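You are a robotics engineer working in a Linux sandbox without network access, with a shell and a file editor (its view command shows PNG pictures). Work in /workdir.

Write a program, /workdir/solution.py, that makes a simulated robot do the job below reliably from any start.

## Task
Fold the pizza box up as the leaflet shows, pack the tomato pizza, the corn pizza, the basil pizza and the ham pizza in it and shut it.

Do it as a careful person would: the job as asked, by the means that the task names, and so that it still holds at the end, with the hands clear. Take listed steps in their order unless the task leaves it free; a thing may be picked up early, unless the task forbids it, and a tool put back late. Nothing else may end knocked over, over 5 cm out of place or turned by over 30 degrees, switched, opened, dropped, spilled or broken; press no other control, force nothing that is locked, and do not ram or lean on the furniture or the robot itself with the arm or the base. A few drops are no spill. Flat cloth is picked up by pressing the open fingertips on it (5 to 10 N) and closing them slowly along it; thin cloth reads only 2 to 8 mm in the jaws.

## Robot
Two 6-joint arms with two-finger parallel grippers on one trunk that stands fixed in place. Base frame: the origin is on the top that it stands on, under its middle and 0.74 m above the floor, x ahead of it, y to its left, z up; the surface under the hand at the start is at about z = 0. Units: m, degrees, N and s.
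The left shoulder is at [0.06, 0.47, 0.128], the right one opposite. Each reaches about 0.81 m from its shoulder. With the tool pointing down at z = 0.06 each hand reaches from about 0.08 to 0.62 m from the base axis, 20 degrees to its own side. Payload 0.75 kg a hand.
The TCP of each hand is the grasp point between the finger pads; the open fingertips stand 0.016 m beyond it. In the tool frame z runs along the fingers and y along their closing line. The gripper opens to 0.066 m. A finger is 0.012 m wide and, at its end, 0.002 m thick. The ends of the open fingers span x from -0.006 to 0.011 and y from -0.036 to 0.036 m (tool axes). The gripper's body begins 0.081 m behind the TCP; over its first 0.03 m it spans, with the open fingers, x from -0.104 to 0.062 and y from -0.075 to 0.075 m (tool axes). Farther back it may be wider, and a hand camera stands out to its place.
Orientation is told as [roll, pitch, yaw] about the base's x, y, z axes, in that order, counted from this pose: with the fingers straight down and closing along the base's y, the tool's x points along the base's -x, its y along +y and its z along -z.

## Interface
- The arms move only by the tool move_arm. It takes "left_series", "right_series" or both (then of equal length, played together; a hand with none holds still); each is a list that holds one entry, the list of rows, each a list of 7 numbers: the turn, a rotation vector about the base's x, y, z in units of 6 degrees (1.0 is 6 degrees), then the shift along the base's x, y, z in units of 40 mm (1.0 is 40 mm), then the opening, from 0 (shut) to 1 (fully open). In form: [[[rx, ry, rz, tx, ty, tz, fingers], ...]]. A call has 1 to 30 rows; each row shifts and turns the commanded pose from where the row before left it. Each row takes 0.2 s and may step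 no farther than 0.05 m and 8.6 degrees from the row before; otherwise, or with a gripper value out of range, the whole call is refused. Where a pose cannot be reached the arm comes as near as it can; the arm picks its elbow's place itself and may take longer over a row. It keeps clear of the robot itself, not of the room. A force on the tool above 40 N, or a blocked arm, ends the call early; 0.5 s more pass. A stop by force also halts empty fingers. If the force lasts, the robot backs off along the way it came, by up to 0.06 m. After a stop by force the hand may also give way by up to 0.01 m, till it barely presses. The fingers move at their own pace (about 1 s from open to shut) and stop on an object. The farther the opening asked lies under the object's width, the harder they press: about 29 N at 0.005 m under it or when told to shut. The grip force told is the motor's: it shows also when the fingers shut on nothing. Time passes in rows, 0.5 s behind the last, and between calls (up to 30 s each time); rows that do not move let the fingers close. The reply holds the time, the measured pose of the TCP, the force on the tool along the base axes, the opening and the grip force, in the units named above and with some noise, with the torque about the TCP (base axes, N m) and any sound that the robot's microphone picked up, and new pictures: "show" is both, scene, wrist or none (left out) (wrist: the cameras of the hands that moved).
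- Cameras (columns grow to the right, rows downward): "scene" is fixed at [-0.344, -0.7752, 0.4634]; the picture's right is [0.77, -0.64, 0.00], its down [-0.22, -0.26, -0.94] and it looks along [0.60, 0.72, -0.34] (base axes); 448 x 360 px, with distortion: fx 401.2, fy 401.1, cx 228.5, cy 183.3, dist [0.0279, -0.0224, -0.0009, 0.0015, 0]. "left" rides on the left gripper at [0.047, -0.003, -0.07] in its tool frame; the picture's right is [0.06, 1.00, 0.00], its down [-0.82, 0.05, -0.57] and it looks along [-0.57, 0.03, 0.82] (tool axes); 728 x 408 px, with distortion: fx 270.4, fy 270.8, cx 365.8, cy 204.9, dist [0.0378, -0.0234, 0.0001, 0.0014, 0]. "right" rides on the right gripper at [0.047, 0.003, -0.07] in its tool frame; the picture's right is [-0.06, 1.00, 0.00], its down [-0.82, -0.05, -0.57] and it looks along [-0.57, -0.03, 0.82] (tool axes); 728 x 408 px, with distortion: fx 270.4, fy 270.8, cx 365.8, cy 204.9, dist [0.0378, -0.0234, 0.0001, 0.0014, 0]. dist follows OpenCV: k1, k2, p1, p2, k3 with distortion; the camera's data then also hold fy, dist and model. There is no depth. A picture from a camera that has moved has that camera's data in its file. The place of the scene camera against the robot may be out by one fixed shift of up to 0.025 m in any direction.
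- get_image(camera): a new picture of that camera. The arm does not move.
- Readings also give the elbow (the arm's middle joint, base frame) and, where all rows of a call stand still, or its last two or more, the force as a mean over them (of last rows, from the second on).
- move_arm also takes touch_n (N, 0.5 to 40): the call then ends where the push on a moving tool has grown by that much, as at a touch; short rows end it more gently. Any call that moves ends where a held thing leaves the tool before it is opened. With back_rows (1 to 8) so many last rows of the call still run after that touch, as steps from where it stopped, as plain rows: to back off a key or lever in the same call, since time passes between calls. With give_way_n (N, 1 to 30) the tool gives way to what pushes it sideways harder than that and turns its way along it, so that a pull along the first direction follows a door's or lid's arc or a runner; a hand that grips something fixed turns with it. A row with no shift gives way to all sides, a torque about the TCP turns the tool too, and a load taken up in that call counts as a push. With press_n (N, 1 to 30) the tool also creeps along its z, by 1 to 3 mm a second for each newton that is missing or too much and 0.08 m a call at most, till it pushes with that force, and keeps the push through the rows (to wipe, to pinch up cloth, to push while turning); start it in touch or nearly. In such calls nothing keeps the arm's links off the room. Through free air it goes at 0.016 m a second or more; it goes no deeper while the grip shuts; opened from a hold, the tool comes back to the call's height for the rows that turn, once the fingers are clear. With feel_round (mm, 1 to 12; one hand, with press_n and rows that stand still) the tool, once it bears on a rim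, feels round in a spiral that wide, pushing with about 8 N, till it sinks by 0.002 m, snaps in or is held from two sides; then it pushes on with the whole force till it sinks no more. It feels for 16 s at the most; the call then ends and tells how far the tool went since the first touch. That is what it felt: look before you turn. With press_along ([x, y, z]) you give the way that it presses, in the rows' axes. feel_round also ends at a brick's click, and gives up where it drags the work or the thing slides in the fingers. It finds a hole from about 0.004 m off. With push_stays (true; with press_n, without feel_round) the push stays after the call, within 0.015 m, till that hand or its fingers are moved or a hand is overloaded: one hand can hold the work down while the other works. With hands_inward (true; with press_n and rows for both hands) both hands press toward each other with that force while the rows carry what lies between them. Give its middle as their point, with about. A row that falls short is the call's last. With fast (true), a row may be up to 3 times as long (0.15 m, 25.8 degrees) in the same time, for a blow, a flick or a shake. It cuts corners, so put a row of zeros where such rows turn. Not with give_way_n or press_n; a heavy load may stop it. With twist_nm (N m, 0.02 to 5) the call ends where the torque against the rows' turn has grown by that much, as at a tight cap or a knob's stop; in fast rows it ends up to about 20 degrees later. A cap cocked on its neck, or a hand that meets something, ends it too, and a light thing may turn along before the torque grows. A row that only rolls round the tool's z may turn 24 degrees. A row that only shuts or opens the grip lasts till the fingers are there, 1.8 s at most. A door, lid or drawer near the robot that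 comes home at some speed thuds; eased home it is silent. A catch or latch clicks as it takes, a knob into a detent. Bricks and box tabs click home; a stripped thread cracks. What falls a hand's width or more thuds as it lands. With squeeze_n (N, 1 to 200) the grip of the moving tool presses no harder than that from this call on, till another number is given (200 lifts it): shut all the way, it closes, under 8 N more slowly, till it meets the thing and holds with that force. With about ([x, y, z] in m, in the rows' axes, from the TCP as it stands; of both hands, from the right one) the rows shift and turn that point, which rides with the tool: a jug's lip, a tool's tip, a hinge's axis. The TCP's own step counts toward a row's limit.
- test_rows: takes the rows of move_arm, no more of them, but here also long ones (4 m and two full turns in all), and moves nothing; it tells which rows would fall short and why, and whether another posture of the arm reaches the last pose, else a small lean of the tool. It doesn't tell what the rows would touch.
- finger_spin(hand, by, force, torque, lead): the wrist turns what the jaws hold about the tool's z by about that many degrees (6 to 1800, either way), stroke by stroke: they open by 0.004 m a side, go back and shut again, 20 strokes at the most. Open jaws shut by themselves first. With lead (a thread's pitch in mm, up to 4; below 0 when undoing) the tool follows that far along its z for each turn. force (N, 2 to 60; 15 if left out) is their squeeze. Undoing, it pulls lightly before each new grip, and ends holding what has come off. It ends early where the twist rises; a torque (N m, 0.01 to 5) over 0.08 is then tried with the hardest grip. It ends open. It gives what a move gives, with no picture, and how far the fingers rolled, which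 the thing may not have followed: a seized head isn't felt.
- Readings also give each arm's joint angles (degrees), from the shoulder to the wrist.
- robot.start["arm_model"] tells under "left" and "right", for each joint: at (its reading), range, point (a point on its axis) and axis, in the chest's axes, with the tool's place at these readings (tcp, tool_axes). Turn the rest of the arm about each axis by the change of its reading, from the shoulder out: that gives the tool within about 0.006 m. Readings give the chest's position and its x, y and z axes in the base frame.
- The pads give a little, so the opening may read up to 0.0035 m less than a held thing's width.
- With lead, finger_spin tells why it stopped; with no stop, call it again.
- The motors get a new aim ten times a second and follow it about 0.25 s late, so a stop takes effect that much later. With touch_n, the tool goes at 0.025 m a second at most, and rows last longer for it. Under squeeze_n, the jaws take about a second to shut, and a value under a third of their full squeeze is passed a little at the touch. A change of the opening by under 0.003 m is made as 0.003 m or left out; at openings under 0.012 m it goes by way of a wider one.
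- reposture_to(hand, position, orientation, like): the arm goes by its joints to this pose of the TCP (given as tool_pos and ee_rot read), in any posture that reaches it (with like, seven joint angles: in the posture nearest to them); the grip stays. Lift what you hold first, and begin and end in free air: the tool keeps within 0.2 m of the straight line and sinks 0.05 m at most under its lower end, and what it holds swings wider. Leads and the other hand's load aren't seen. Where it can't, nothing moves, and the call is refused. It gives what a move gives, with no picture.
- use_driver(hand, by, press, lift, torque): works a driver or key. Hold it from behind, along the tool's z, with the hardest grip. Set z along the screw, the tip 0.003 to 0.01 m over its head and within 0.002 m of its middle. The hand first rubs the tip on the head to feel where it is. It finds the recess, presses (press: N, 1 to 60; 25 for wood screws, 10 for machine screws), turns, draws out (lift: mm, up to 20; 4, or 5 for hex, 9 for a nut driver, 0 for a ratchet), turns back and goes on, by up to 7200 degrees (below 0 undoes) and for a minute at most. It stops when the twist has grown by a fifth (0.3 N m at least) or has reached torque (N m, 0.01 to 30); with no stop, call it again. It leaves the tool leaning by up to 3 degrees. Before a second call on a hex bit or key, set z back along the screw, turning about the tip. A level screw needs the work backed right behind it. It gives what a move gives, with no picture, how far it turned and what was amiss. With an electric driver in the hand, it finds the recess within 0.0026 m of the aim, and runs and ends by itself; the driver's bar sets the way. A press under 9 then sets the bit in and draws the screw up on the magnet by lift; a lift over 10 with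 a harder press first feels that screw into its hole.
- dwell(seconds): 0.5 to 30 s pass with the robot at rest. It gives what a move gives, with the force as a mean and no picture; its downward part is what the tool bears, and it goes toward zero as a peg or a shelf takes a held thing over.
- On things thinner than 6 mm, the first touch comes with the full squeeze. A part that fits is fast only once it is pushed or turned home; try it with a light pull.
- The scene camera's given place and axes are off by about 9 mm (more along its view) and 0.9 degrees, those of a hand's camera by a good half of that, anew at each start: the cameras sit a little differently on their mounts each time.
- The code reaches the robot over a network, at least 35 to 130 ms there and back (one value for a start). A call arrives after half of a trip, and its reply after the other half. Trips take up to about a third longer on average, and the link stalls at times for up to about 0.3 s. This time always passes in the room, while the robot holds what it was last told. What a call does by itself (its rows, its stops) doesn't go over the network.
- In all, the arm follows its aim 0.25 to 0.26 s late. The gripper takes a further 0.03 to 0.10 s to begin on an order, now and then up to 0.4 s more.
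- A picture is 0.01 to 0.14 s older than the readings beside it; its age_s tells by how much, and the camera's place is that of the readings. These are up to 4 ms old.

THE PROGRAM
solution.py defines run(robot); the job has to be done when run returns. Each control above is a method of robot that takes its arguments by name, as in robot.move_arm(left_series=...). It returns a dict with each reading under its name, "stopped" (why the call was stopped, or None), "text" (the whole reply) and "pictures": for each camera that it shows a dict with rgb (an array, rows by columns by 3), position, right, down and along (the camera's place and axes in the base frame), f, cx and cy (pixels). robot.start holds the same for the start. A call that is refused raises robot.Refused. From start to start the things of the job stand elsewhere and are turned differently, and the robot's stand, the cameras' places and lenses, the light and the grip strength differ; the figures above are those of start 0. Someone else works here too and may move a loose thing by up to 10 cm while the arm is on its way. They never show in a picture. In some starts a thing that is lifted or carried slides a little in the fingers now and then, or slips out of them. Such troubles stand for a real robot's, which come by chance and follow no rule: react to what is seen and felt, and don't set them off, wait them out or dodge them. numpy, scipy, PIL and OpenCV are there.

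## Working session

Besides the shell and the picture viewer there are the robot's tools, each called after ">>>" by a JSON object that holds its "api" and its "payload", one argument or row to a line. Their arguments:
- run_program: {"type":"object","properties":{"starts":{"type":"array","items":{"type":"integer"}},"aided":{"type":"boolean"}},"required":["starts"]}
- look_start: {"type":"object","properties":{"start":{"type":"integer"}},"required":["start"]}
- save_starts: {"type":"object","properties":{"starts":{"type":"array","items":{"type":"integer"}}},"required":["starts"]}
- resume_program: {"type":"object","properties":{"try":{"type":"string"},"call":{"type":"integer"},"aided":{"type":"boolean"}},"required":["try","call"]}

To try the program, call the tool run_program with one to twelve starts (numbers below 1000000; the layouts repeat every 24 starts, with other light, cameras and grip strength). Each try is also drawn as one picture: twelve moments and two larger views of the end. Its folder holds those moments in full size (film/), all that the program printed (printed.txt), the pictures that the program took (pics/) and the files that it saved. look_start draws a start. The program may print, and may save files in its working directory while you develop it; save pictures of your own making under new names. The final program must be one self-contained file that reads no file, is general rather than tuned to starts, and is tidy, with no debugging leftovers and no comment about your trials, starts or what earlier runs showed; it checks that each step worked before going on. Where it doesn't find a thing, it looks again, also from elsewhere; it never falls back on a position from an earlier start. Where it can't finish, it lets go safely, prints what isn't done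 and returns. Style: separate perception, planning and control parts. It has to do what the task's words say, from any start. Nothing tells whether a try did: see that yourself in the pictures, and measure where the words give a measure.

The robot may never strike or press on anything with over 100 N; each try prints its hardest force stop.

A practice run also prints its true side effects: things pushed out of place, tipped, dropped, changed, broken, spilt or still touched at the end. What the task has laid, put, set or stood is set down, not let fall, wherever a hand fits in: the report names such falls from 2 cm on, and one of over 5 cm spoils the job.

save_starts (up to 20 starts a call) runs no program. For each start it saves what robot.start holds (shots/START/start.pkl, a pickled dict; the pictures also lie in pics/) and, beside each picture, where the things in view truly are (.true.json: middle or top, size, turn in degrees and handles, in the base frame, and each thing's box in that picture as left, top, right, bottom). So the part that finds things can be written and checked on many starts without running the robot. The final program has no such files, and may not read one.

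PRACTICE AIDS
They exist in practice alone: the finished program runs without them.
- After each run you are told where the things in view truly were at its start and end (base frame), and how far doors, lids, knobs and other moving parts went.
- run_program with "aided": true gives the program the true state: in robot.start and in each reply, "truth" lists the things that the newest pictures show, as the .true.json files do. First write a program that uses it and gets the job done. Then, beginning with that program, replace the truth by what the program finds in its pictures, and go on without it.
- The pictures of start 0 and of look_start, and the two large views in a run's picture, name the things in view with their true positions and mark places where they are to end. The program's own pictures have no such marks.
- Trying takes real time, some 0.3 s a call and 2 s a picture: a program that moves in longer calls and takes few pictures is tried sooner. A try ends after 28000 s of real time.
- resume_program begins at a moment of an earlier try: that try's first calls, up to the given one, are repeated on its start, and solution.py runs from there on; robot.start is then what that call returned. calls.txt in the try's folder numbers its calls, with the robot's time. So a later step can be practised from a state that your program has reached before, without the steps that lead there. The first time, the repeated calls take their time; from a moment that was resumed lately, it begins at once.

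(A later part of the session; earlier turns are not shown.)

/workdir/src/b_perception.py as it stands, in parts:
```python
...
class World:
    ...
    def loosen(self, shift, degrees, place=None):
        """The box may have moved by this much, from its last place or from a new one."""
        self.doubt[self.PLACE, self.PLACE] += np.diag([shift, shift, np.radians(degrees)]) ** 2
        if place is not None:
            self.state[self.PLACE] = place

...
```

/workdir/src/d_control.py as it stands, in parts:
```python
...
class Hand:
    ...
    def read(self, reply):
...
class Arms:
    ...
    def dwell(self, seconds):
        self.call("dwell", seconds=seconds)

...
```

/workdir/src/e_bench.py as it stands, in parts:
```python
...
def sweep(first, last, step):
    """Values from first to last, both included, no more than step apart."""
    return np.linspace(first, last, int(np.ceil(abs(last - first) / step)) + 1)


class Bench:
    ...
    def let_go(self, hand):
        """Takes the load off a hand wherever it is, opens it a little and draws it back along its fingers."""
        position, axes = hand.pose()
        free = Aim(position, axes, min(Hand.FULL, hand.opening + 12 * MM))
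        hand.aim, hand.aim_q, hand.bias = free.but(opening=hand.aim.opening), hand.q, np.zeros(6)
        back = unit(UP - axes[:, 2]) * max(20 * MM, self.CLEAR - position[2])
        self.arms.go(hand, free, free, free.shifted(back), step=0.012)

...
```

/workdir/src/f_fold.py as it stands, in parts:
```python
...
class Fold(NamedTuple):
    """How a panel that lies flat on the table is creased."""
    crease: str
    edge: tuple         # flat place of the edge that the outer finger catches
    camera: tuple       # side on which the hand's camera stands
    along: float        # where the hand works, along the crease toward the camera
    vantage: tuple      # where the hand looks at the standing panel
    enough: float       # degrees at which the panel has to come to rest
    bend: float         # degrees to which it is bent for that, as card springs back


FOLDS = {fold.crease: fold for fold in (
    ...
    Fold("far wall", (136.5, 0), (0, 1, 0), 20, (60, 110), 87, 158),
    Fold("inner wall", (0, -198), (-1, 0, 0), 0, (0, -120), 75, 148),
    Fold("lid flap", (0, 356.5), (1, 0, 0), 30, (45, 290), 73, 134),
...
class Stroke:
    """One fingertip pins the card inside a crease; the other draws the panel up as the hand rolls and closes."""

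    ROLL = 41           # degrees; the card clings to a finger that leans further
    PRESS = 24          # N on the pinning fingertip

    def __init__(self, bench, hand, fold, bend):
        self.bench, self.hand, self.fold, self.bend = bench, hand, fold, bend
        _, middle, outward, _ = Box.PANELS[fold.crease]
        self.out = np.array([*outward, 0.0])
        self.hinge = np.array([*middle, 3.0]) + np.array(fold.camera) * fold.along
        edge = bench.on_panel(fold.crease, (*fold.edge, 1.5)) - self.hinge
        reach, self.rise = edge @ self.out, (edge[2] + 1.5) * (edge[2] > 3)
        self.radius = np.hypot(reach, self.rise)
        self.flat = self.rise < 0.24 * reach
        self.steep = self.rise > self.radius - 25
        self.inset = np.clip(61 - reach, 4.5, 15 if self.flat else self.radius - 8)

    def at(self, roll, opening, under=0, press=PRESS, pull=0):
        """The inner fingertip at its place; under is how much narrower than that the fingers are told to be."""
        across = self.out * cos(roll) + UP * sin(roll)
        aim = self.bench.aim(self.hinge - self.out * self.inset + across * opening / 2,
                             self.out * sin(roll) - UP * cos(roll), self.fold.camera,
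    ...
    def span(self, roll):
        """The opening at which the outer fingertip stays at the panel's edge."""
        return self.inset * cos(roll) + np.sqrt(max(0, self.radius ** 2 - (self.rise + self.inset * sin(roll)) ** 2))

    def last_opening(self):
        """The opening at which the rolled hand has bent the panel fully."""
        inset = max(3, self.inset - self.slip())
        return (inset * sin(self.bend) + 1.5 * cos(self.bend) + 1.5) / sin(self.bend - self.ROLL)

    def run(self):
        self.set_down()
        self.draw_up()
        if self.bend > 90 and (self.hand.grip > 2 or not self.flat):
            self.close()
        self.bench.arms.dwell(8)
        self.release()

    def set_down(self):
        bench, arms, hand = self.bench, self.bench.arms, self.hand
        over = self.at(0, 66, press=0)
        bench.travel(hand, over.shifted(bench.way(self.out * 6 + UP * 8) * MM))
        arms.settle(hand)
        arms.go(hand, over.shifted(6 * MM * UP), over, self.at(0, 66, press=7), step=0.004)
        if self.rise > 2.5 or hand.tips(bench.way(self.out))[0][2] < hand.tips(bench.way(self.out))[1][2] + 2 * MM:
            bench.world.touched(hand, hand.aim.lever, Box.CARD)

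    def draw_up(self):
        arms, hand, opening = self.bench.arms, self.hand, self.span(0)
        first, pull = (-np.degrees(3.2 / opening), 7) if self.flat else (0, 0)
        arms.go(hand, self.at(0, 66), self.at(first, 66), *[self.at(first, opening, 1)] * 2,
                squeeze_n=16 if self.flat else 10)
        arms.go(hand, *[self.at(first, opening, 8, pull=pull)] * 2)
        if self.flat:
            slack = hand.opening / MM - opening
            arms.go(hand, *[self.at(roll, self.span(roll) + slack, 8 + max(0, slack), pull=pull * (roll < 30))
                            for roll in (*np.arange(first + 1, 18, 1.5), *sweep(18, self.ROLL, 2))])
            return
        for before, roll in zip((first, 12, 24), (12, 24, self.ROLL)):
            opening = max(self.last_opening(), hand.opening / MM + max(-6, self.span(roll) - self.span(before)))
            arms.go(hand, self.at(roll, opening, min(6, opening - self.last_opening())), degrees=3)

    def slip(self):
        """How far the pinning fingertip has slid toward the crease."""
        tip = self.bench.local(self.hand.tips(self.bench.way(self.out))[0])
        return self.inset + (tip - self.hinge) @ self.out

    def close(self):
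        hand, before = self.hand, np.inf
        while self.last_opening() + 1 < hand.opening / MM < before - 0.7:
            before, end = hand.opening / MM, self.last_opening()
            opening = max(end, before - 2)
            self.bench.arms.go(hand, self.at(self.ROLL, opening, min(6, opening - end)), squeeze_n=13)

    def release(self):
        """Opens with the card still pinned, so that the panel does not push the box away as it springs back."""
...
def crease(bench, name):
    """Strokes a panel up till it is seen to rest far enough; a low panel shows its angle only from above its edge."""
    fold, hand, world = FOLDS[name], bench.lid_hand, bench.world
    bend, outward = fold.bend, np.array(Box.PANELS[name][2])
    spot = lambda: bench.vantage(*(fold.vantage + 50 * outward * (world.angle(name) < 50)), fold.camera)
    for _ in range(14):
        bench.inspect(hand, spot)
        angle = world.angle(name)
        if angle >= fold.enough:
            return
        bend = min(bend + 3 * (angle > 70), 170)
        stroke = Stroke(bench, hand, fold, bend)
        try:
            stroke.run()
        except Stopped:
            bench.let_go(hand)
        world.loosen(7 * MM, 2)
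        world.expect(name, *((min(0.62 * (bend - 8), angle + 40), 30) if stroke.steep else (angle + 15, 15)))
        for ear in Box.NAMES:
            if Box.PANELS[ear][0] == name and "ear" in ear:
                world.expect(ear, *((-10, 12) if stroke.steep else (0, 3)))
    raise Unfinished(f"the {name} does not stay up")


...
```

```bash
cd /workdir; cat src/d_control.py src/e_bench.py
```

```text
# =============================================================== control

class Aim:
    """A place for the fingertips: pose, opening, and a push that acts lever along the closing line."""

    def __init__(self, position, axes, opening, push=(0, 0, 0), lever=0.0):
        self.position = np.array(position, float)
        self.axes = axes
        self.opening = opening
        self.push = np.array(push, float)
        self.lever = lever

    @property
    def firm(self):
        return np.linalg.norm(self.push) >= 3

    def but(self, **changes):
        return Aim(**{**vars(self), **changes})

    def shifted(self, shift):
        return self.but(position=self.position + shift)

    def toward(self, other, share):
        mix = lambda a, b: a + (b - a) * share
        return Aim(mix(self.position, other.position), rot(rotvec(other.axes @ self.axes.T) * share) @ self.axes,
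                   mix(self.opening, other.opening), mix(self.push, other.push), mix(self.lever, other.lever))


class Hand:
    """One arm: its readings, its commanded pose, and the feed-forward for its soft joints."""

    FULL = 0.066
    PLAY = np.radians([0.37, 0.55, 0.47, 0.2, 0.17, 0.33])       # lag that friction causes
    SAG = np.radians([0.0, 0.15, 0.14, 1.0, 0.5, 0.0])          # per N m of the arm's weight
    MOST_BIAS = np.radians([1.5, 1.2, 1.2, 3.0, 2.5, 2.0])
    STIFFNESS = np.array([135.0, 245.0, 228.0, 50.0, 95.0, 25.0])

    def __init__(self, name, start):
        self.name = name
        self.model = ArmModel(start["arm_model"][name], np.array(start["chest position"]))
        self.mount = None       # the camera's pose from the fingertips
        self.white = None       # the colour in which the camera shows the table
        self.bias = np.zeros(6)
        self.lean = np.zeros(6)
        self.read(start)
        self.commanded = self.model.chain(self.q)[:2]
        self.was_halted = True
        self.aim, self.aim_q = Aim(*self.pose(), self.opening), self.q

    def read(self, reply):
        get = lambda key: np.array(reply[f"{self.name}_{key}"], float)
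        coarse = np.radians(get("joint angles"))[ArmModel.JOINTS]
        self.q, ok = self.model.solve(get("tool_pos"), from_rpy(get("ee_rot")), coarse)
        if not ok or np.abs(self.q - coarse).max() > 0.01:
            self.q = coarse
        self.opening = float(get("gripper_width"))
        self.force = get("wrist_force")
        self.grip = float(get("finger_force"))

    def pose(self):
        return self.model.tip(self.q)

    def tips(self, toward):
        """The two fingertips, the one that lies toward this direction last."""
        position, axes = self.pose()
        half = axes[:, 1] * np.sign(axes[:, 1] @ toward) * self.opening / 2
        return position - half, position + half

    def miss(self):
        return self.pose()[0] - self.aim.position

    def within_reach(self, aim):
        """The aim, drawn toward the shoulder till the arm reaches it with a little to spare."""
        inward = unit((self.model.shoulder - aim.position) * [1, 1, 0]) * 15 * MM
        for steps in range(12):
            if self.model.posture(aim.position + (steps - 1) * inward, aim.axes) is not None:
                return aim.shifted(steps * inward)
        return aim

    def correct(self, correction):
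        """Takes new corrections of the arm, and restates the aim with them."""
        self.model.correction = correction
        position, axes = self.model.tip(self.aim_q)
        self.aim = self.aim.but(position=position, axes=axes)

    def halted(self):
        """After a stop the robot holds the hand where it stands."""
        self.was_halted = True
        self.commanded = self.model.chain(self.q - self.SAG * self.model.weight_torque(self.q))[:2]

    def learn(self, share=1.0):
        """Puts what the joints miss into the feed-forward; a joint that has to turn back takes up its play."""
        miss = self.aim_q - self.q
        self.bias = np.clip(self.bias + share * miss, -self.MOST_BIAS, self.MOST_BIAS)
        self.lean = np.where(np.abs(miss) > np.radians(0.08), np.sign(miss), self.lean)

    def strain(self, q, aim):
        """How far the joints' command must lie ahead for the aim's push."""
        return self.model.force_torque(q, aim.push, aim.lever) / self.STIFFNESS

    def rows(self, aims):
        """Rows of move_arm for a series of close aims; advances the commanded pose.

        In free air a joint keeps its lag; against something firm it lags only while it turns."""
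        rows, q, lean, (position, axes) = [], self.aim_q, self.lean, self.commanded
        for aim in aims:
            new_q, ok = self.model.reach(aim.position, aim.axes, q)
            if not ok:
                raise Unfinished(f"the {self.name} hand cannot reach {aim.position.round(3)}")
            kept = 0.0 if aim.firm else lean
            lean, q = np.clip(kept + (new_q - q) / np.radians(0.15), -1, 1), new_q
            ahead = self.PLAY * lean - self.SAG * self.model.weight_torque(q) + self.bias + self.strain(q, aim)
            p, m, _, _ = self.model.chain(q + ahead)
            spin, shift = np.degrees(rotvec(m @ axes.T)), p - position
            spin *= min(1.0, 8.5 / (np.linalg.norm(spin) + 1e-9))
            shift *= min(1.0, 0.049 / (np.linalg.norm(shift) + 1e-9))
            position, axes = position + shift, rot(np.radians(spin)) @ axes
            rows.append([*map(float, spin / 6), *map(float, shift / 0.04),
                         float(np.clip(aim.opening / self.FULL, 0, 1))])
        return rows, (aims[-1], q, lean, (position, axes))

    def commit(self, state):
        self.aim, self.aim_q, self.lean, self.commanded = state


def spaced(start, aims, step, degrees):
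    """The way through the aims, cut into rows no longer than step and degrees."""
    series = []
    for aim in aims:
        far = max(np.linalg.norm(aim.position - start.position) / step,
                  np.degrees(np.linalg.norm(rotvec(aim.axes @ start.axes.T))) / degrees,
                  abs(aim.opening - start.opening) / 0.015,
                  np.linalg.norm(aim.push - start.push) / 3)
        count = max(1, int(np.ceil(far - 1e-6)))
        series += [start.toward(aim, (k + 1) / count) for k in range(count)]
        start = aim
    return series


class Arms:
    """Moves the hands and takes their pictures."""

    def __init__(self, robot):
        self.robot = robot
        self.hands = {name: Hand(name, robot.start) for name in ("left", "right")}
        self.clicks = 0

    def call(self, control, **arguments):
        """Calls a control of the robot and takes in its readings."""
        try:
            reply = getattr(self.robot, control)(**arguments)
        except self.robot.Refused as refusal:
            raise Unfinished(f"{control} was refused: {refusal}") from refusal
        for hand in self.hands.values() if control != "get_image" else ():
            hand.read(reply)
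        self.clicks += reply["text"].count("click")
        return reply

    def restart(self, hand, q):
        """Sends a hand in free air to these joint angles, which makes its commanded pose known."""
        position, axes = hand.model.chain(q)[:2]
        self.call("reposture_to", hand=hand.name, position=[float(v) for v in position],
                  orientation=[float(v) for v in to_rpy(axes)], like=[float(v) for v in np.insert(np.degrees(q), 2, 0)])
        hand.commanded, hand.was_halted = (position, axes), False
        hand.aim, hand.aim_q, hand.bias = Aim(*hand.pose(), hand.aim.opening), hand.q, np.zeros(6)

    def move(self, ways, step=0.03, degrees=6.5, **options):
        """Takes each hand of {hand: [aims]} through its aims, the hands together."""
        series = {hand: spaced(hand.aim, aims, step, degrees) for hand, aims in ways.items()}
        count, first = max(len(aims) + aims[-1].firm for aims in series.values()), 0
        while first < count:
            parts = {hand: (aims + aims[-1:] * count)[first:min(first + 30, count)] for hand, aims in series.items()}
            rows = {f"{hand.name}_series": [hand.rows(aims)[0]] for hand, aims in parts.items()}
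            reply = self.call("move_arm", **rows, **options)
            short = [float(gap) for gap in re.findall(r"short by ([\d.]+) m", reply["text"])]
            stopped = reply["stopped"] or ("out of reach" if max(short, default=0) > 3 * MM else "")
            row = re.search(r"row (\d+)", stopped)
            done = int(row[1]) if row else 30
            for hand, aims in parts.items():
                hand.commit(hand.rows(aims[:max(done, 1)])[1])
            for hand in self.hands.values() if stopped else ():
                hand.halted()
                series.setdefault(hand, [hand.aim])
            if stopped and "left the tool" not in stopped:
                raise Stopped(stopped)
            first += max(done - bool(stopped), 1)

    def go(self, hand, *aims, **options):
        self.move({hand: list(aims)}, **options)

    def track(self, hand, *aims, rows=3, **options):
        """Goes through the aims in short calls, and after each makes up for what the load has bent the arm."""
        series = spaced(hand.aim, aims, 4 * MM, 4.0)
        for first in range(0, len(series), rows):
            self.go(hand, *series[first:first + rows], **options)
            hand.learn(0.7)

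    def travel(self, hand, goal, height):
        """Takes a hand through free air: up to this height, across with the wrist unwinding, and down."""
        raised = lambda aim: aim.but(push=(0, 0, 0)).shifted(UP * max(0, height - aim.position[2]))
        if hand.was_halted:
            self.go(hand, raised(hand.aim))
            self.restart(hand, hand.q)
        hand.bias = np.zeros(6)
        start, end, model = raised(hand.aim), raised(goal), hand.model
        first, last = model.reach(start.position, start.axes, hand.aim_q)[0], model.posture(end.position, end.axes)
        if last is None:
            raise Unfinished(f"the {hand.name} hand cannot reach {end.position.round(3)}")
        across = []
        for share in np.linspace(0, 1, int(np.abs(last - first).max() / np.radians(15)) + 2)[1:-1]:
            q = first + (last - first) * share
            position, axes = model.tip(q)
            aim = start.toward(end, share).but(axes=axes)
            across.append(aim if model.reach(aim.position, axes, q)[1] else aim.but(position=position))
        self.go(hand, start, *across, end, goal)

    def settle(self, hand, within=1.0 * MM, tries=3):
        """Corrects a hand in free air by its readings."""
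        for _ in range(tries):
            turned = np.linalg.norm(rotvec(hand.pose()[1] @ hand.aim.axes.T))
            near = np.linalg.norm(hand.miss()) < within and turned < np.radians(0.5)
            hand.learn()
            if near:
                break
            self.go(hand, hand.aim)

    def dwell(self, seconds):
        self.call("dwell", seconds=seconds)

    def picture(self, name):
        return self.call("get_image", camera=name)["pictures"][name]


# =============================================================== planning: the hands at the box

DOWN = (0, 0, -1)
SIDES = {"near": -1, "far": 1}


def cos(degrees):
    return np.cos(np.radians(degrees))


def sin(degrees):
    return np.sin(np.radians(degrees))


def sweep(first, last, step):
    """Values from first to last, both included, no more than step apart."""
    return np.linspace(first, last, int(np.ceil(abs(last - first) / step)) + 1)


class Bench:
    """The two hands at the box. Places are in mm and, like directions, in the box's frame."""

    CLEAR = 0.11        # height of the fingertips at which a hand crosses over the box's walls

    def __init__(self, robot):
        self.arms = Arms(robot)
        self.world = World(self.arms.hands)
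        self.lid_hand = self.front_hand = None
        self.lid_side = 0       # sign of the base's y toward the lid

    # ---- places

    def way(self, direction):
        return self.world.frame()[1] @ np.array(direction, float)

    def local(self, position):
        origin, axes = self.world.frame()
        return (position - origin) @ axes / MM

    def aim(self, place, fingers, camera, opening=66, push=(0, 0, 0)):
        return Aim(self.world.frame()[0] + self.way(place) * MM, tool_axes(self.way(fingers), self.way(camera)),
                   opening * MM, self.way(push))

    def panel(self, name, folds=None):
        """Matrix and shift of a panel, with some creases at other angles than they have now."""
        angles = [np.radians((folds or {}).get(crease, self.world.angle(crease))) for crease in Box.NAMES]
        mats, shifts = panel_poses(angles, (np.zeros(3), np.eye(3)))
        return mats[Box.NAMES.index(name)], shifts[Box.NAMES.index(name)] / MM

    def on_panel(self, name, flat, folds=None):
        mat, shift = self.panel(name, folds)
        return mat @ flat + shift

    def side(self, hand):
        """Sign of the box's y toward a hand's shoulder."""
        return 1 if hand is self.lid_hand else -1

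    # ---- moves in free air

    def travel(self, hand, goal, height=0.0):
        self.arms.travel(hand, goal, max(self.CLEAR, height))

    def park(self, hand, height=0.0):
        side = np.sign(hand.model.shoulder[1])
        self.travel(hand, Aim([0.24, 0.36 * side, 0.25], tool_axes(DOWN, [-0.3, side, 0]), Hand.FULL), height)

    def let_go(self, hand):
        """Takes the load off a hand wherever it is, opens it a little and draws it back along its fingers."""
        position, axes = hand.pose()
        free = Aim(position, axes, min(Hand.FULL, hand.opening + 12 * MM))
        hand.aim, hand.aim_q, hand.bias = free.but(opening=hand.aim.opening), hand.q, np.zeros(6)
        back = unit(UP - axes[:, 2]) * max(20 * MM, self.CLEAR - position[2])
        self.arms.go(hand, free, free, free.shifted(back), step=0.012)

    def clear_hands(self):
        """After a mishap both hands let go and draw back, as far as they can."""
        for hand in self.arms.hands.values():
            with suppress(Unfinished):
                self.let_go(hand)
        for hand in self.arms.hands.values():
            for height in (0.22, 0.0):
                with suppress(Unfinished):
                    self.park(hand, height)
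                    break
        self.world.loosen(10 * MM, 4)

    # ---- looking

    def look(self, hand):
        return self.world.observe(hand, self.arms.picture(hand.name))

    def look_from(self, hand, spot, height=0.0):
        self.travel(hand, hand.within_reach(spot), height)
        return self.look(hand)

    def vantage(self, x, y, camera, high=135):
        """A pose from which the camera looks steeply down."""
        return self.aim((x, y, high), 0.3 * np.array(camera) + DOWN, camera)

    def overview(self, hand, out=130, high=170):
        return self.vantage(0, out * self.side(hand), (0, self.side(hand), 0), high)

    def inspect(self, hand, spot, height=0.0):
        """Looks at the box from a spot that goes with it; goes after the box if it has moved."""
        for attempt in range(6):
            goal = spot()
            if not self.look_from(hand, goal, height):
                self.look_from(hand, self.overview(hand, 130 - 20 * attempt, 170 + 15 * attempt), max(0.17, height))
            elif np.linalg.norm(spot().position - goal.position) < 25 * MM:
                return
        raise Unfinished("the box is not to be seen")

    def find_box(self):
        """Finds the flat blank, and with it where the cameras and the fingertips truly are."""
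        self.world.loosen(0.03, 8, self.rough_place())
        self.lid_side = np.sign(np.sin(self.world.place[2]))
        self.lid_hand, self.front_hand = list(self.arms.hands.values())[::int(self.lid_side)]
        for hand in (self.lid_hand, self.front_hand):
            side = self.side(hand)
            self.find_camera(hand)
            self.inspect(hand, lambda: self.overview(hand))
            for x, lean, camera in ((0.19, 0.1, (-1, 1)), (0.21, -0.2, (1, 0.6))):
                y = self.lid_side * side
                spot = Aim([x, self.world.place[1] + 0.11 * y, 0.12],
                           tool_axes([lean, 0, -1], [camera[0], camera[1] * y, 0]), Hand.FULL)
                self.look_from(hand, spot)
            self.park(hand)

    def rough_place(self):
        """Both hands look over the table, from elsewhere if need be, till one place of the blank stands out."""
        for x, y, z in ((0.2, 0.26, 0.2), (0.22, 0.18, 0.25), (0.16, 0.34, 0.28)):
            views = []
            for hand in self.arms.hands.values():
                side = np.sign(hand.model.shoulder[1])
                hand.aim = hand.aim.but(opening=Hand.FULL)
                self.arms.restart(hand, hand.model.posture(np.array([x, y * side, z]), from_rpy([0, 20, -70 * side])))
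                picture = self.arms.picture(hand.name)
                hand.white = table_colour(picture)
                views.append(View(picture, hand.white))
            finds = [[search_place(view, [0.2, 0.08 * side, side * np.pi / 2], self.world.angles, 0.12, 42)
                      for view in views] for side in (1, -1)]
            worse, better = sorted(finds, key=lambda find: find[0][1] + find[1][1])
            place, score = max(better, key=lambda find: find[1])
            if score > 15 and score > 1.3 * max(find[1] for find in worse):
                return place
        raise Unfinished("the flat box is not to be seen")

    def find_camera(self, hand):
        """Measures how a hand's camera sits, by the outline of the fingers against the card."""
        best = 0
        for out in (110, 150, 70):
            spot, shots = hand.within_reach(self.overview(hand, out, 130)), []
            self.travel(hand, spot)
            for opening in (Hand.FULL / 2, Hand.FULL):
                self.arms.go(hand, *[spot.but(opening=opening)] * 4)
                view, (position, axes) = View(self.arms.picture(hand.name), hand.white), hand.pose()
                mount = (shots[0][0].position, shots[0][0].axes) if shots else ((view.position - position) @ axes,
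                                                                              axes.T @ view.axes)
                shots.append((view.at(*mount), hand.opening))
            mount, quality = fit_mount(shots)
            if quality > best:
                hand.mount, best = mount, quality
            if best > 0.7:
                return
        if best < 0.4:
            raise Unfinished(f"the {hand.name} camera does not show its fingers")

    # ---- holding and moving the box

    @staticmethod
    def holds_card(hand):
        return hand.opening > 0.9 * MM

    def hold(self, hand, y, newtons=20):
        """Presses the box's bottom down with both fingertips."""
        side = self.side(hand)
        touch = self.aim((0, y, 3), (0, -0.55 * side, -1), (0, side, 0))
        self.travel(hand, touch.shifted(10 * MM * UP))
        self.arms.go(hand, touch, touch.but(push=-newtons * UP), step=0.005)

    def unhold(self, hand):
        free = hand.aim.but(push=(0, 0, 0))
        self.arms.go(hand, free, free.shifted((self.CLEAR - free.position[2]) * UP))

    def place_box(self, side, x, y):
        """Carries the box by a side wall till it stands square at this place (y counts toward the lid)."""
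        hand, goal = self.lid_hand, np.array([x, y * self.lid_side, np.pi / 2 * self.lid_side])
        for attempt in range(4):
            self.inspect(hand, lambda: self.vantage(60 * SIDES[side], 110, (0, 1, 0)))
            miss = np.abs(self.world.place - goal)
            if miss[:2].max() < (7 + 2 * attempt) * MM and miss[2] < np.radians(3 + attempt):
                return
            self.carry(hand, f"{side} wall", goal)
        raise Unfinished("the box does not stay where it is put")

    def carry(self, hand, wall, goal):
        arms, world, place = self.arms, self.world, self.world.place
        grip = self.aim(self.on_panel(wall, (105 * np.sign(Box.PANELS[wall][1][0]), 20, 1.5)), DOWN, (0, 1, 0), 0)
        self.travel(hand, grip.but(opening=50 * MM))
        arms.go(hand, grip, grip, squeeze_n=200)
        if self.holds_card(hand):
            before, spin = hand.pose(), rot(UP * (goal[2] - place[2]))
            end = grip.but(position=spin @ (grip.position - [*place[:2], 0]) + [*goal[:2], 0], axes=spin @ grip.axes)
            arms.go(hand, grip.shifted(4 * MM * UP), end.shifted(4 * MM * UP), end, step=0.01, degrees=3)
            position, axes = hand.pose()
            turned = rotvec(axes @ before[1].T)[2]
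            middle = position + rot(UP * turned) @ ([*place[:2], 0] - before[0])
            world.loosen(0, 0, [*middle[:2], place[2] + turned])
        free = hand.aim.but(opening=50 * MM)
        arms.go(hand, free, free.shifted(60 * MM * UP))
        world.loosen(5 * MM, 2)
        world.expect(wall, world.angle(wall), 4)
```

```bash
cd /workdir; cat src/g_front.py src/h_lid.py src/z_run.py; grep -n -B4 -A3 'call 313\|call 324' runs/096_start41/log.txt | cut -c1-200
```

```text
class FrontWall:
    """The front hand raises the front wall and rolls the inner wall over the ears; the lid hand seats its tabs."""

    ALONG = 48          # where along the wall the front hand works
    ROLL = 33           # degrees by which that hand is rolled as it raises the wall
    BACKING = 35        # height at which its outer fingertip backs the wall
    HINGE = np.array([-91.5, 1.5])

    def __init__(self, bench):
        self.bench, self.arms, self.hand = bench, bench.arms, bench.front_hand

    def at(self, outer, roll, opening, push=(0, 0)):
        """The outer fingertip at this y and z, with the closing line rolled up toward the lid."""
        middle = outer + opening / 2 * np.array([cos(roll), sin(roll)])
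        return self.bench.aim((self.ALONG, *middle), (0, sin(roll), -cos(roll)), (-1, 0, 0), opening, (0, *push))

    def lifted(self, angle, opening, back=0):
        """The fingers on both sides of the standing inner wall, with the front wall this far off the table."""
        lean = 0.35 * angle
        fingers = np.array([0, -sin(lean), -cos(lean)])
        folds = {"front wall": angle, "wall top": 0, "inner wall": 90 + lean - angle}
        return self.bench.aim(self.bench.on_panel("inner wall", (0, -178, 1.5), folds) - back * fingers,
                              fingers, (-1, 0, 0), opening)

    def raised(self, angle, newtons=2.5):
        """The outer finger bears the wall at this angle, first by its top corner and then by its face."""
        up, out = np.array([-cos(angle), sin(angle)]), np.array([-sin(angle), -cos(angle)])
        across = np.array([cos(self.ROLL), sin(self.ROLL)])
        face = self.HINGE + (self.BACKING - 1.5) * up + 1.5 * out
        corner = self.HINGE + 58.5 * up + 1.5 * out
        return self.at(face + across * min(0, (corner - face) @ across), self.ROLL, 66, -out * newtons)

    def rolled(self, angle):
        """The inner fingertip bears on the inner wall, which slopes down into the box by this angle."""
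        top = np.interp(angle, [52, 70, 90], [0, 45, 90])
        crease = np.array([-91.5 + 7 * sin(top), 51.5 + 7 * cos(top)])
        inner = crease + 36 * np.array([cos(angle), -sin(angle)]) + 1.5 * np.array([sin(angle), cos(angle)])
        outer = np.array([-93, min(self.BACKING, inner[1])])
        span = inner - outer
        push = np.interp(angle, [0, 15], [2.5, 0]), -np.interp(angle, [0, 10, 50, 90], [0, 2.5, 2.5, 0])
        return self.at(outer, np.degrees(np.arctan2(span[1], span[0])), np.hypot(*span), push)

    def pinch(self, z, opening=0, newtons=0):
        return self.at(np.array([-87.5 - opening / 2, z]), 0, opening, (0, -newtons))

    def top(self, z, newtons=0):
        """The lid hand's shut fingers on the wall's top."""
        return self.bench.aim((-60, -85.5, z), (0.15, -0.2, -1), (0, 1, 0), 3, -newtons * UP)

    def see(self):
        self.bench.inspect(self.hand, lambda: self.bench.vantage(0, -170, (0, -1, 0), 150))

    def prise(self):
        """Lifts the front wall by the inner wall, till it rests high enough for a finger to pass under it."""
        arms, hand, world = self.arms, self.hand, self.bench.world
        for bend in (42, 46, 50):
            angle = world.angle("front wall")
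            if angle >= 14:
                return
            self.bench.travel(hand, self.lifted(angle, 50, 35))
            arms.go(hand, self.lifted(angle, 50), step=0.01)
            arms.go(hand, self.lifted(angle, 0), self.lifted(angle, 0), squeeze_n=20)
            if self.bench.holds_card(hand):
                arms.go(hand, *[self.lifted(up, 0) for up in sweep(angle, bend, 3)])
                arms.dwell(8)
                arms.go(hand, *[self.lifted(down, 0) for down in sweep(bend, 22, 3)])
            free = hand.aim.but(opening=50 * MM)
            arms.go(hand, free, free.shifted(-0.04 * free.axes[:, 2]), step=0.012)
            world.expect("front wall", 20, 10)
            world.expect("inner wall", world.angle("inner wall"), 5)
            self.see()
        raise Unfinished("the front wall does not stay off the table")

    def stand_up(self):
        angle = self.bench.world.angle("front wall")
        start = self.raised(angle, 0).shifted(self.bench.way((0, -6, 0)) * MM)
        self.bench.travel(self.hand, start.shifted(-0.09 * start.axes[:, 2]))
        self.arms.go(self.hand, start.shifted(-0.02 * start.axes[:, 2]), start, step=0.012)
        self.arms.track(self.hand, *[self.raised(a) for a in sweep(angle, 90, 4)], *[self.raised(90)] * 3, rows=4)

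    def roll_over(self):
        arms, hand = self.arms, self.hand
        arms.track(hand, *[self.rolled(angle) for angle in sweep(-6, 60, 3)], squeeze_n=15)
        hand.bias *= 0.5
        arms.go(hand, self.pinch(24, 0, 6), squeeze_n=13)
        arms.go(hand, self.pinch(12, 0, 10), step=0.004)
        arms.go(hand, self.pinch(12), self.pinch(12), squeeze_n=20)
        arms.go(hand, self.pinch(12), squeeze_n=12)

    def seat_tabs(self):
        """A pinch at the wall's foot brings the tabs over their slots; as it opens, the push on top sends them home."""
        arms, hand, presser = self.arms, self.hand, self.bench.lid_hand
        self.bench.unhold(presser)
        self.bench.travel(presser, self.top(100).shifted(self.bench.way((0, 60, 0)) * MM))
        arms.go(presser, self.top(80), self.top(64))
        arms.settle(presser)
        arms.go(presser, self.top(57), self.top(55, 12), self.top(53, 24), step=0.004)
        arms.go(hand, self.pinch(10, 0, 8), self.pinch(7, 0, 10), step=0.003)
        clicks = arms.clicks
        for attempt in range(6):
            arms.go(hand, *[self.pinch(8, 0, 4)] * 3, squeeze_n=200 if attempt else 22)
            arms.go(hand, *[self.pinch(8, 14)] * 3)
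            if arms.clicks >= clicks + 2:
                break
            arms.go(presser, self.top(53, 25 + attempt))
        arms.go(hand, self.pinch(9, 20), squeeze_n=200)
        arms.dwell(6)

    def leave(self):
        """The front hand goes back the way it came, which frees it whether the wall holds or not."""
        arms, hand, presser = self.arms, self.hand, self.bench.lid_hand
        arms.go(presser, self.top(56), self.top(80), self.top(110).shifted(self.bench.way((0, 100, 0)) * MM))
        back = [self.rolled(angle) for angle in sweep(60, 0, 10)] + [self.raised(angle) for angle in (90, 70, 45)]
        back = [aim.but(push=(0, 0, 0), opening=min(Hand.FULL, aim.opening + 6 * MM)) for aim in back]
        arms.go(hand, *back, back[-1].shifted(-0.09 * back[-1].axes[:, 2]), step=0.012)


def roll_front_wall(bench):
    wall, world, hand, holder = FrontWall(bench), bench.world, bench.front_hand, bench.lid_hand
    for _ in range(3):
        bench.place_box("far", 0.195, 0.085)
        bench.hold(holder, 60)
        wall.see()
        wall.prise()
        wall.stand_up()
        wall.roll_over()
        wall.seat_tabs()
        wall.leave()
        world.loosen(5 * MM, 2)
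        for name, angle, doubt in (("front wall", 88, 20), ("wall top", 91, 2), ("inner wall", 88, 2),
                                   ("near wall", 89, 2), ("far wall", 89, 2)):
            world.expect(name, angle, doubt)
        wall.see()
        bench.park(hand)
        if world.angle("front wall") > 80:
            world.expect("front wall", 90, 0.5)
            return
        world.expect("wall top", 38, 5)
        world.expect("inner wall", 78, 5)
    raise Unfinished("the front wall's tabs do not hold")


# =============================================================== planning: the lid

class Lid:
    """The lid hand pushes the lid from behind; the front hand steadies the box and tucks the flap in."""

    FACE = 20.6         # degrees by which the fingers' pushing face slopes from the tool's axis
    LENGTH = 174.5

    def __init__(self, bench):
        self.bench, self.arms, self.world = bench, bench.arms, bench.world
        self.hand, self.helper = bench.lid_hand, bench.front_hand

    def lookout(self):
        return self.bench.aim((0, 250, 235), (0, -0.1, -1), (0, 1, 0))

    def on_flap(self, angle, opening, back=0):
        """The fingers on both sides of the flap, with the lid this far off the table."""
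        lean, lid = 0.6 * angle, min(angle / 2, 10)
        fingers = np.array([0, sin(lean), -cos(lean)])
        folds = {"back wall": angle - lid, "lid": lid, "lid flap": self.world.angle("lid flap") - angle + lean}
        return self.bench.aim(self.bench.on_panel("lid flap", (0, 334.7, 1.5), folds) - back * fingers,
                              fingers, (1, 0, 0), opening)

    def behind(self, wall, lid, newtons=0):
        """The fingers bear the lid by its corner while it is low, and from the upright on at its middle."""
        angle, folds = wall + lid, {"back wall": wall, "lid": lid}
        tilt, along = np.interp(angle, [40, 65], [30, 45]), np.interp(angle, [72, 98], [155, 85])
        if angle < 90 - tilt + self.FACE:
            face = np.array([0, -sin(tilt - self.FACE), -cos(tilt - self.FACE)])
            place = self.bench.on_panel("lid", (0, 141.5 + self.LENGTH, 0), folds) + face * (self.LENGTH - along)
            place += [0, 5 * cos(tilt), -5 * sin(tilt)]
        else:
            place = self.bench.on_panel("lid", (0, 141.5 + along, np.interp(angle, [65, 120], [-4.5, 0])), folds)
        aside = np.interp(angle, [25, 60], [55, 0])     # keeps the wrist off its own shoulder
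        return self.bench.aim(place + [aside, 0, 0], (0, -sin(tilt), -cos(tilt)), (0, 1, 0), 50, -newtons * UP)

    def guide(self, y, over=0, newtons=0):
        """The front hand's fingers at the front wall's top, as a steep slide for the flap that ends at this y."""
        return self.bench.aim((0, y - 2.7, 54.5 + over), (0, sin(35), -cos(35)), (0, -1, 0), 50, -newtons * UP)

    def lift(self):
        arms, hand = self.arms, self.hand
        self.bench.travel(hand, self.on_flap(0, 40, 30), 0.15)
        arms.go(hand, self.on_flap(0, 40), step=0.01)
        arms.settle(hand)
        arms.go(hand, self.on_flap(0, 0), self.on_flap(0, 0), squeeze_n=20)
        if self.bench.holds_card(hand):
            arms.go(hand, *[self.on_flap(angle, 0) for angle in sweep(0, 55, 2.5)])
            arms.dwell(8)
            arms.go(hand, *[self.on_flap(angle, 0) for angle in sweep(55, 25, 3)])
        free = hand.aim.but(opening=40 * MM)
        arms.go(hand, free, free.shifted(-0.05 * free.axes[:, 2]), step=0.012)

    def push_up(self, last):
        """Stands the back wall up and takes the lid on to this angle."""
        wall, lid = max(8, self.world.angle("back wall") - 4), max(0, self.world.angle("lid"))
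        start = self.behind(wall, lid)
        self.bench.travel(self.hand, start.shifted(self.bench.way((0, 20, 10 * (wall + lid > 90))) * MM), 0.23)
        self.arms.go(self.hand, start, step=0.01)
        self.arms.go(self.hand, *[self.behind(angle, lid) for angle in sweep(wall, 90, 3)],
                     *[self.behind(90, angle) for angle in sweep(lid, max(lid, last), 2.5)])

    def let_back(self, now, wall, lid):
        """Follows the lid as it springs back from this angle to its rest."""
        way = [self.behind(90 + (wall - 90) * share, now + (lid - now) * share) for share in sweep(0, 1, 0.06)]
        self.arms.go(self.hand, *way, way[-1].shifted(self.bench.way((0, 25, 10)) * MM))

    def see(self, wall, lid, doubt):
        self.world.loosen(4 * MM, 1.5)
        self.world.expect("back wall", wall, doubt)
        self.world.expect("lid", lid, 5)
        self.bench.inspect(self.hand, self.lookout, 0.23)

    def steady(self):
        """The front hand presses on the front wall's top."""
        self.bench.travel(self.helper, self.guide(-81, 8))
        self.arms.settle(self.helper)
        self.arms.go(self.helper, self.guide(-81), self.guide(-81, 0, 9), step=0.004)

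    def tuck_flap(self):
        """The flap is pushed in by its edge and slides down the fingers, behind the front wall."""
        arms, world, hand, helper = self.arms, self.world, self.hand, self.helper
        arms.go(helper, self.guide(-81), self.guide(-81, 7), self.guide(-81, 7), self.guide(-108, 7))
        for inward in (-79.5, -77.5, -75.5):
            arms.go(hand, self.behind(90, 60), *[self.behind(90, lid) for lid in sweep(60, 68, 2)])
            down = [self.behind(90, lid) for lid in sweep(68, 81, 1)]
            arms.track(helper, self.guide(-108, 3), self.guide(-82, 3))
            world.loosen(4 * MM, 1)
            for name, angle in (("back wall", 88), ("lid", 70), ("lid flap", 96)):
                world.expect(name, angle, 4)
            self.bench.look(helper)
            arms.track(helper, *[self.guide(inward, 3)] * 4, rows=2)
            arms.go(helper, self.guide(inward, 0, 5), step=0.002)
            arms.go(hand, *down)
            arms.go(helper, self.guide(inward - 1), self.guide(inward - 3, 5), self.guide(-108, 7), step=0.008)
            if hand.miss()[2] < 7.5 * MM:
                break
        arms.go(helper, self.guide(-135, 30))
        return hand.miss()[2] < 7.5 * MM

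    def press_home(self):
        arms, hand = self.arms, self.hand
        arms.go(hand, *[self.behind(90, lid) for lid in range(82, 88)], self.behind(90, 90, 7), degrees=1)
        arms.dwell(20)
        arms.go(hand, self.behind(90, 90), self.behind(90, 90).shifted(15 * MM * UP), step=0.002)
        arms.go(hand, hand.aim.shifted(self.bench.way((0, 30, 75)) * MM), step=0.01)

    def stays_shut(self):
        bench, world = self.bench, self.world
        self.arms.dwell(10)
        world.loosen(3 * MM, 1)
        for name, angle, doubt in (("back wall", 88, 1.5), ("lid", 90, 3), ("lid flap", 89, 2)):
            world.expect(name, angle, doubt)
        seen = bench.look_from(self.hand, bench.overview(self.hand, 150, 170), 0.17)
        return seen and world.angle("back wall") + world.angle("lid") > 173


def raise_back_wall(bench):
    lid, world = Lid(bench), bench.world
    bench.inspect(bench.front_hand, lambda: bench.overview(bench.front_hand, 100, 130))
    bench.hold(bench.front_hand, -30)
    lid.see(0, 0, 1)
    for _ in range(4):
        if world.angle("back wall") < 9:
            lid.lift()
            lid.see(15, 2, 10)
        else:
            lid.push_up(18)
            bench.arms.dwell(8)
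            lid.let_back(18, 38, 3)
            lid.see(38, 3, 12)
        if world.angle("back wall") > 28:
            bench.unhold(bench.front_hand)
            return
    raise Unfinished("the back wall does not stay up")


def shut_lid(bench):
    lid, world = Lid(bench), bench.world
    for _ in range(3):
        bench.inspect(bench.lid_hand, lid.lookout, 0.23)
        bench.inspect(bench.front_hand, lambda: bench.overview(bench.front_hand, 130, 130))
        lid.steady()
        lid.push_up(55)
        if lid.tuck_flap():
            lid.press_home()
            if lid.stays_shut():
                bench.park(bench.front_hand)
                bench.park(bench.lid_hand)
                return
        else:
            lid.let_back(81, 48, 50)
        lid.see(48, 56, 8)
    raise Unfinished("the lid does not stay shut")


# =============================================================== the job

STEPS = (
    ("find the box", Bench.find_box),
    ("fold the side walls", fold_side_walls),
    ("fold the front ears", fold_front_ears),
    ("crease the inner wall", crease_inner_wall),
    ("roll the front wall over", roll_front_wall),
    ("fold the back ears", fold_back_ears),
    ("crease the lid's flap and wings", crease_lid),
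    ("raise the back wall", raise_back_wall),
    ("pack the pizzas", pack_pizzas),
    ("shut the lid", shut_lid),
)


def run(robot):
    bench = Bench(robot)
    for number, (_, step) in enumerate(STEPS):
        for _ in range(3):
            try:
                step(bench)
                break
            except (Unfinished, ValueError, cv2.error) as trouble:
                reason = trouble
                bench.clear_hands()
        else:
            print(f"Stopped, because {reason}. Not done: {', '.join(what for what, _ in STEPS[number:])}.")
            return
    print("The box is folded, holds the four pizzas and is shut.")
77- look 29 c299 L  [153 121] 3 err [-1  2  0] -0 nw=90 nfe=-33/-26 nbe=-35/-33 fw=90 fbe=-23 
78- look 30 c305 L  [196  27] 1 err [-2  1  0] 0 nw=90 nfe=-33/-26 nbe=-35/-33 fw=90 fbe=-23 
79- look 31 c307 L  [195  26] 1 err [-1  2  0] -0 iw=82/84 nbe=-35/-33 fbe=-23 
80-    touch dz -0.3
81:  [call 313] stops so far: 1, the hardest at 44 N | stopped in row 10 (left hand): the force on the tool passed its limit at 44 N (the readings are from after the stop)
82- look 32 c318 L  [196  27] 1 err [-1  3  0] -0 iw=82 lf=2/0 nbe=-35/-33 fbe=-23 
83-    touch dz -0.1
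84:  [call 324] stops so far: 2, the hardest at 44 N | stopped in row 10 (left hand): the force on the tool passed its limit at 40 N (the readings are from after the stop)
85- look 33 c329 L  [196  28] 1 err [-1  4  0] -0 iw=82 nbe=-35/-33 fbe=-23 
86-    touch dz -0.1
87-T lf d15 h0 |0 a0 w59 g16 s1 z3 |41 a20 w38 g0 s12 z5
```

```bash
cd /workdir; python3 - <<'E'
import re
p='src/f_fold.py'; s=open(p).read()
s=s.replace('''    bend: float         # degrees to which it is bent for that, as card springs back
''','''    bend: float         # degrees to which it is bent for that, as card springs back
    room: float = 25    # how far inside the crease a low panel may be pinned without folding the next crease
''')
s=s.replace('(0, -120), 75, 148),','(0, -120), 75, 148, 9),')
s=s.replace('''    PRESS = 24          # N on the pinning fingertip

    def __init__(self, bench, hand, fold, bend):
        self.bench, self.hand, self.fold, self.bend = bench, hand, fold, bend
''','''
    def __init__(self, bench, fold, bend, press):
        self.bench, self.hand, self.fold, self.bend, self.press = bench, bench.lid_hand, fold, bend, press
''')
s=s.replace('''        self.inset = np.clip(61 - reach, 4.5, 15 if self.flat else self.radius - 8)

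    def at(self, roll, opening, under=0, press=PRESS, pull=0):
        """The inner fingertip at its place; under is how much narrower than that the fingers are told to be."""
        across = self.out * cos(roll) + UP * sin(roll)
''','''        self.inset = min(61 - reach, 15 if self.flat else self.radius - 8, np.inf if self.steep else fold.room)

    def at(self, roll, opening, under=0, press=None, pull=0):
        """The inner fingertip at its place; under is how much narrower than that the fingers are told to be."""
        across, press = self.out * cos(roll) + UP * sin(roll), self.press if press is None else press
''')
a=s.index('    def run(self):'); b=s.index('    def set_down')
s=s[:a]+'''    def run(self):
        """A low panel is only drawn up: closing on it would jam its edge."""
        self.set_down()
        if self.flat:
            self.catch_edge()
        else:
            self.draw_up()
        if self.steep:
            self.close()
        self.bench.arms.dwell(8)
        self.release()

'''+s[b:]
a=s.index('    def draw_up(self):'); b=s.index('    def slip')
s=s[:a]+'''    def catch_edge(self):
        """The outer fingertip comes along the table and bites the cut edge."""
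        arms, hand, opening = self.bench.arms, self.hand, self.span(0)
        first = -np.degrees(3.2 / opening)
        arms.go(hand, self.at(0, 66), self.at(first, 66), *[self.at(first, opening, 1)] * 2, squeeze_n=16)
        arms.go(hand, *[self.at(first, opening, 8, pull=7)] * 2)
        slack = hand.opening / MM - opening
        arms.go(hand, *[self.at(roll, self.span(roll) + slack, 12 + max(0, slack), pull=7 * (roll < 30))
                        for roll in (*np.arange(first + 1, 18, 1.5), *sweep(18, self.ROLL, 2))])

    def draw_up(self):
        arms, hand, opening = self.bench.arms, self.hand, self.span(0)
        arms.go(hand, *[self.at(0, 66)] * 2, *[self.at(0, opening, 1)] * 2, squeeze_n=10 if self.steep else 7)
        arms.go(hand, *[self.at(0, opening, 8)] * 2)
        for before, roll in zip((0, 12, 24), (12, 24, self.ROLL)):
            opening = max(self.last_opening(), hand.opening / MM + max(-6, self.span(roll) - self.span(before)))
            arms.go(hand, self.at(roll, opening, min(6, opening - self.last_opening())), degrees=3)

'''+s[b:]
s=s.replace("bend, outward = fold.bend, np.array(Box.PANELS[name][2])","bend, press, outward = fold.bend, 24, np.array(Box.PANELS[name][2])")
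s=s.replace("Stroke(bench, hand, fold, bend)","Stroke(bench, fold, bend, press)")
s=s.replace('''        except Stopped:
            bench.let_go(hand)
        world.loosen(7''','''        except Stopped:
            press = max(press - 3, 15)
            bench.let_go(hand)
        world.loosen(7''')
open(p,'w').write(s)
E
cat off.py tmp/dbg.py; ls runs/095_start32 | head -30; ls runs/095_start32/look*.pkl | wc -l; du -sh runs
```

```text
"""replays saved looks offline: python3 off.py RUN 7-12 [true]"""
import sys; sys.path.insert(0,'/workdir')
import dev; from dev import *
def load(run,k):
    w,name,pic,T,side=pickle.load(open(f'{run}/look{k:03d}.pkl','rb'))
    B=dev.B=object.__new__(Bench); B.world=w; B.lid_side=side; B.lid_hand,B.front_hand=list(w.hands.values())[::int(side)]
    dev.RB=type('R',(),{'fresh':T,'n':0}); return w,w.hands[name],pic
if __name__=='__main__':
    run=sorted(glob.glob(f'/workdir/runs/{sys.argv[1]}*'))[-1]; ims=[]
    ks=[k for p in sys.argv[2].split(',') for k in range(int(p.split('-')[0]),int(p.split('-')[-1])+1)]
    for k in ks:
        if not os.path.exists(f'{run}/look{k:03d}.pkl'): continue
        w,h,pic=load(run,k); t=time.time(); r=dev._observe(w,h,pic); t=time.time()-t; T=tangles()
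        print(k,r,getattr(World,'counts',''),boxerr(),' '.join(f"{short(n)}={round(w.angle(n))}/{T[n]}" for n in Box.NAMES if n in T and (abs(T[n])>1 or abs(w.angle(n))>1.5)),f'{t:.1f}s')
        im=np.ascontiguousarray(pic['rgb'][...,::-1]).copy()
        for p in box_edges(w.view(h,pic),w.frame(),w.angles)[2]: cv2.circle(im,tuple(np.round(p).astype(int)),1,(0,0,255),-1)
        ims.append(im[::-1,::-1])
    while len(ims)%2: ims.append(ims[0]*0)
    cv2.imwrite('/workdir/tmp/a.png',np.vstack([np.hstack(ims[i:i+2]) for i in range(0,min(len(ims),8),2)]))
import sys; sys.path.insert(0,'/workdir')
import off; from off import *
run=sorted(glob.glob(f'/workdir/runs/{sys.argv[1]}*'))[-1]
_s=dev._sp
def sp(view,place,angles,radius,degrees,*a):
    r=_s(view,place,angles,radius,degrees,*a); print('   search',round(radius*1000),degrees,r[0]*[1000,1000,57.3],round(r[1],1)); return r
dev.search_place=sp
_f=World.fit
def fit(w,view,change,prior,reaches,*a):
    r=_f(w,view,change,prior,reaches,*a); print('   fit',r[2],round(r[0]@prior@r[0],1),r[0][3:6]*1000); return r
World.fit=fit
for k in eval(sys.argv[2]):
    w,h,pic=load(run,k); print(k,dev.RB.fresh.get('pizza box',{}).get('centre')); r=dev._observe(w,h,pic); print(r,boxerr(),{short(n):round(w.angle(n)) for n in Box.NAMES if abs(w.angle(n))>2})
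calls.txt
ck_0.pkl
ck_1.pkl
ck_2.pkl
ck_3.pkl
ck_4.pkl
ck_5.pkl
ck_6.pkl
ck_7.pkl
ck_8.pkl
ck_9.pkl
film
film.png
log.txt
look000.pkl
look001.pkl
look002.pkl
look003.pkl
look004.pkl
look005.pkl
look006.pkl
look007.pkl
look008.pkl
look009.pkl
look010.pkl
look011.pkl
look012.pkl
look013.pkl
look014.pkl
look015.pkl
72
2.7G	runs
```

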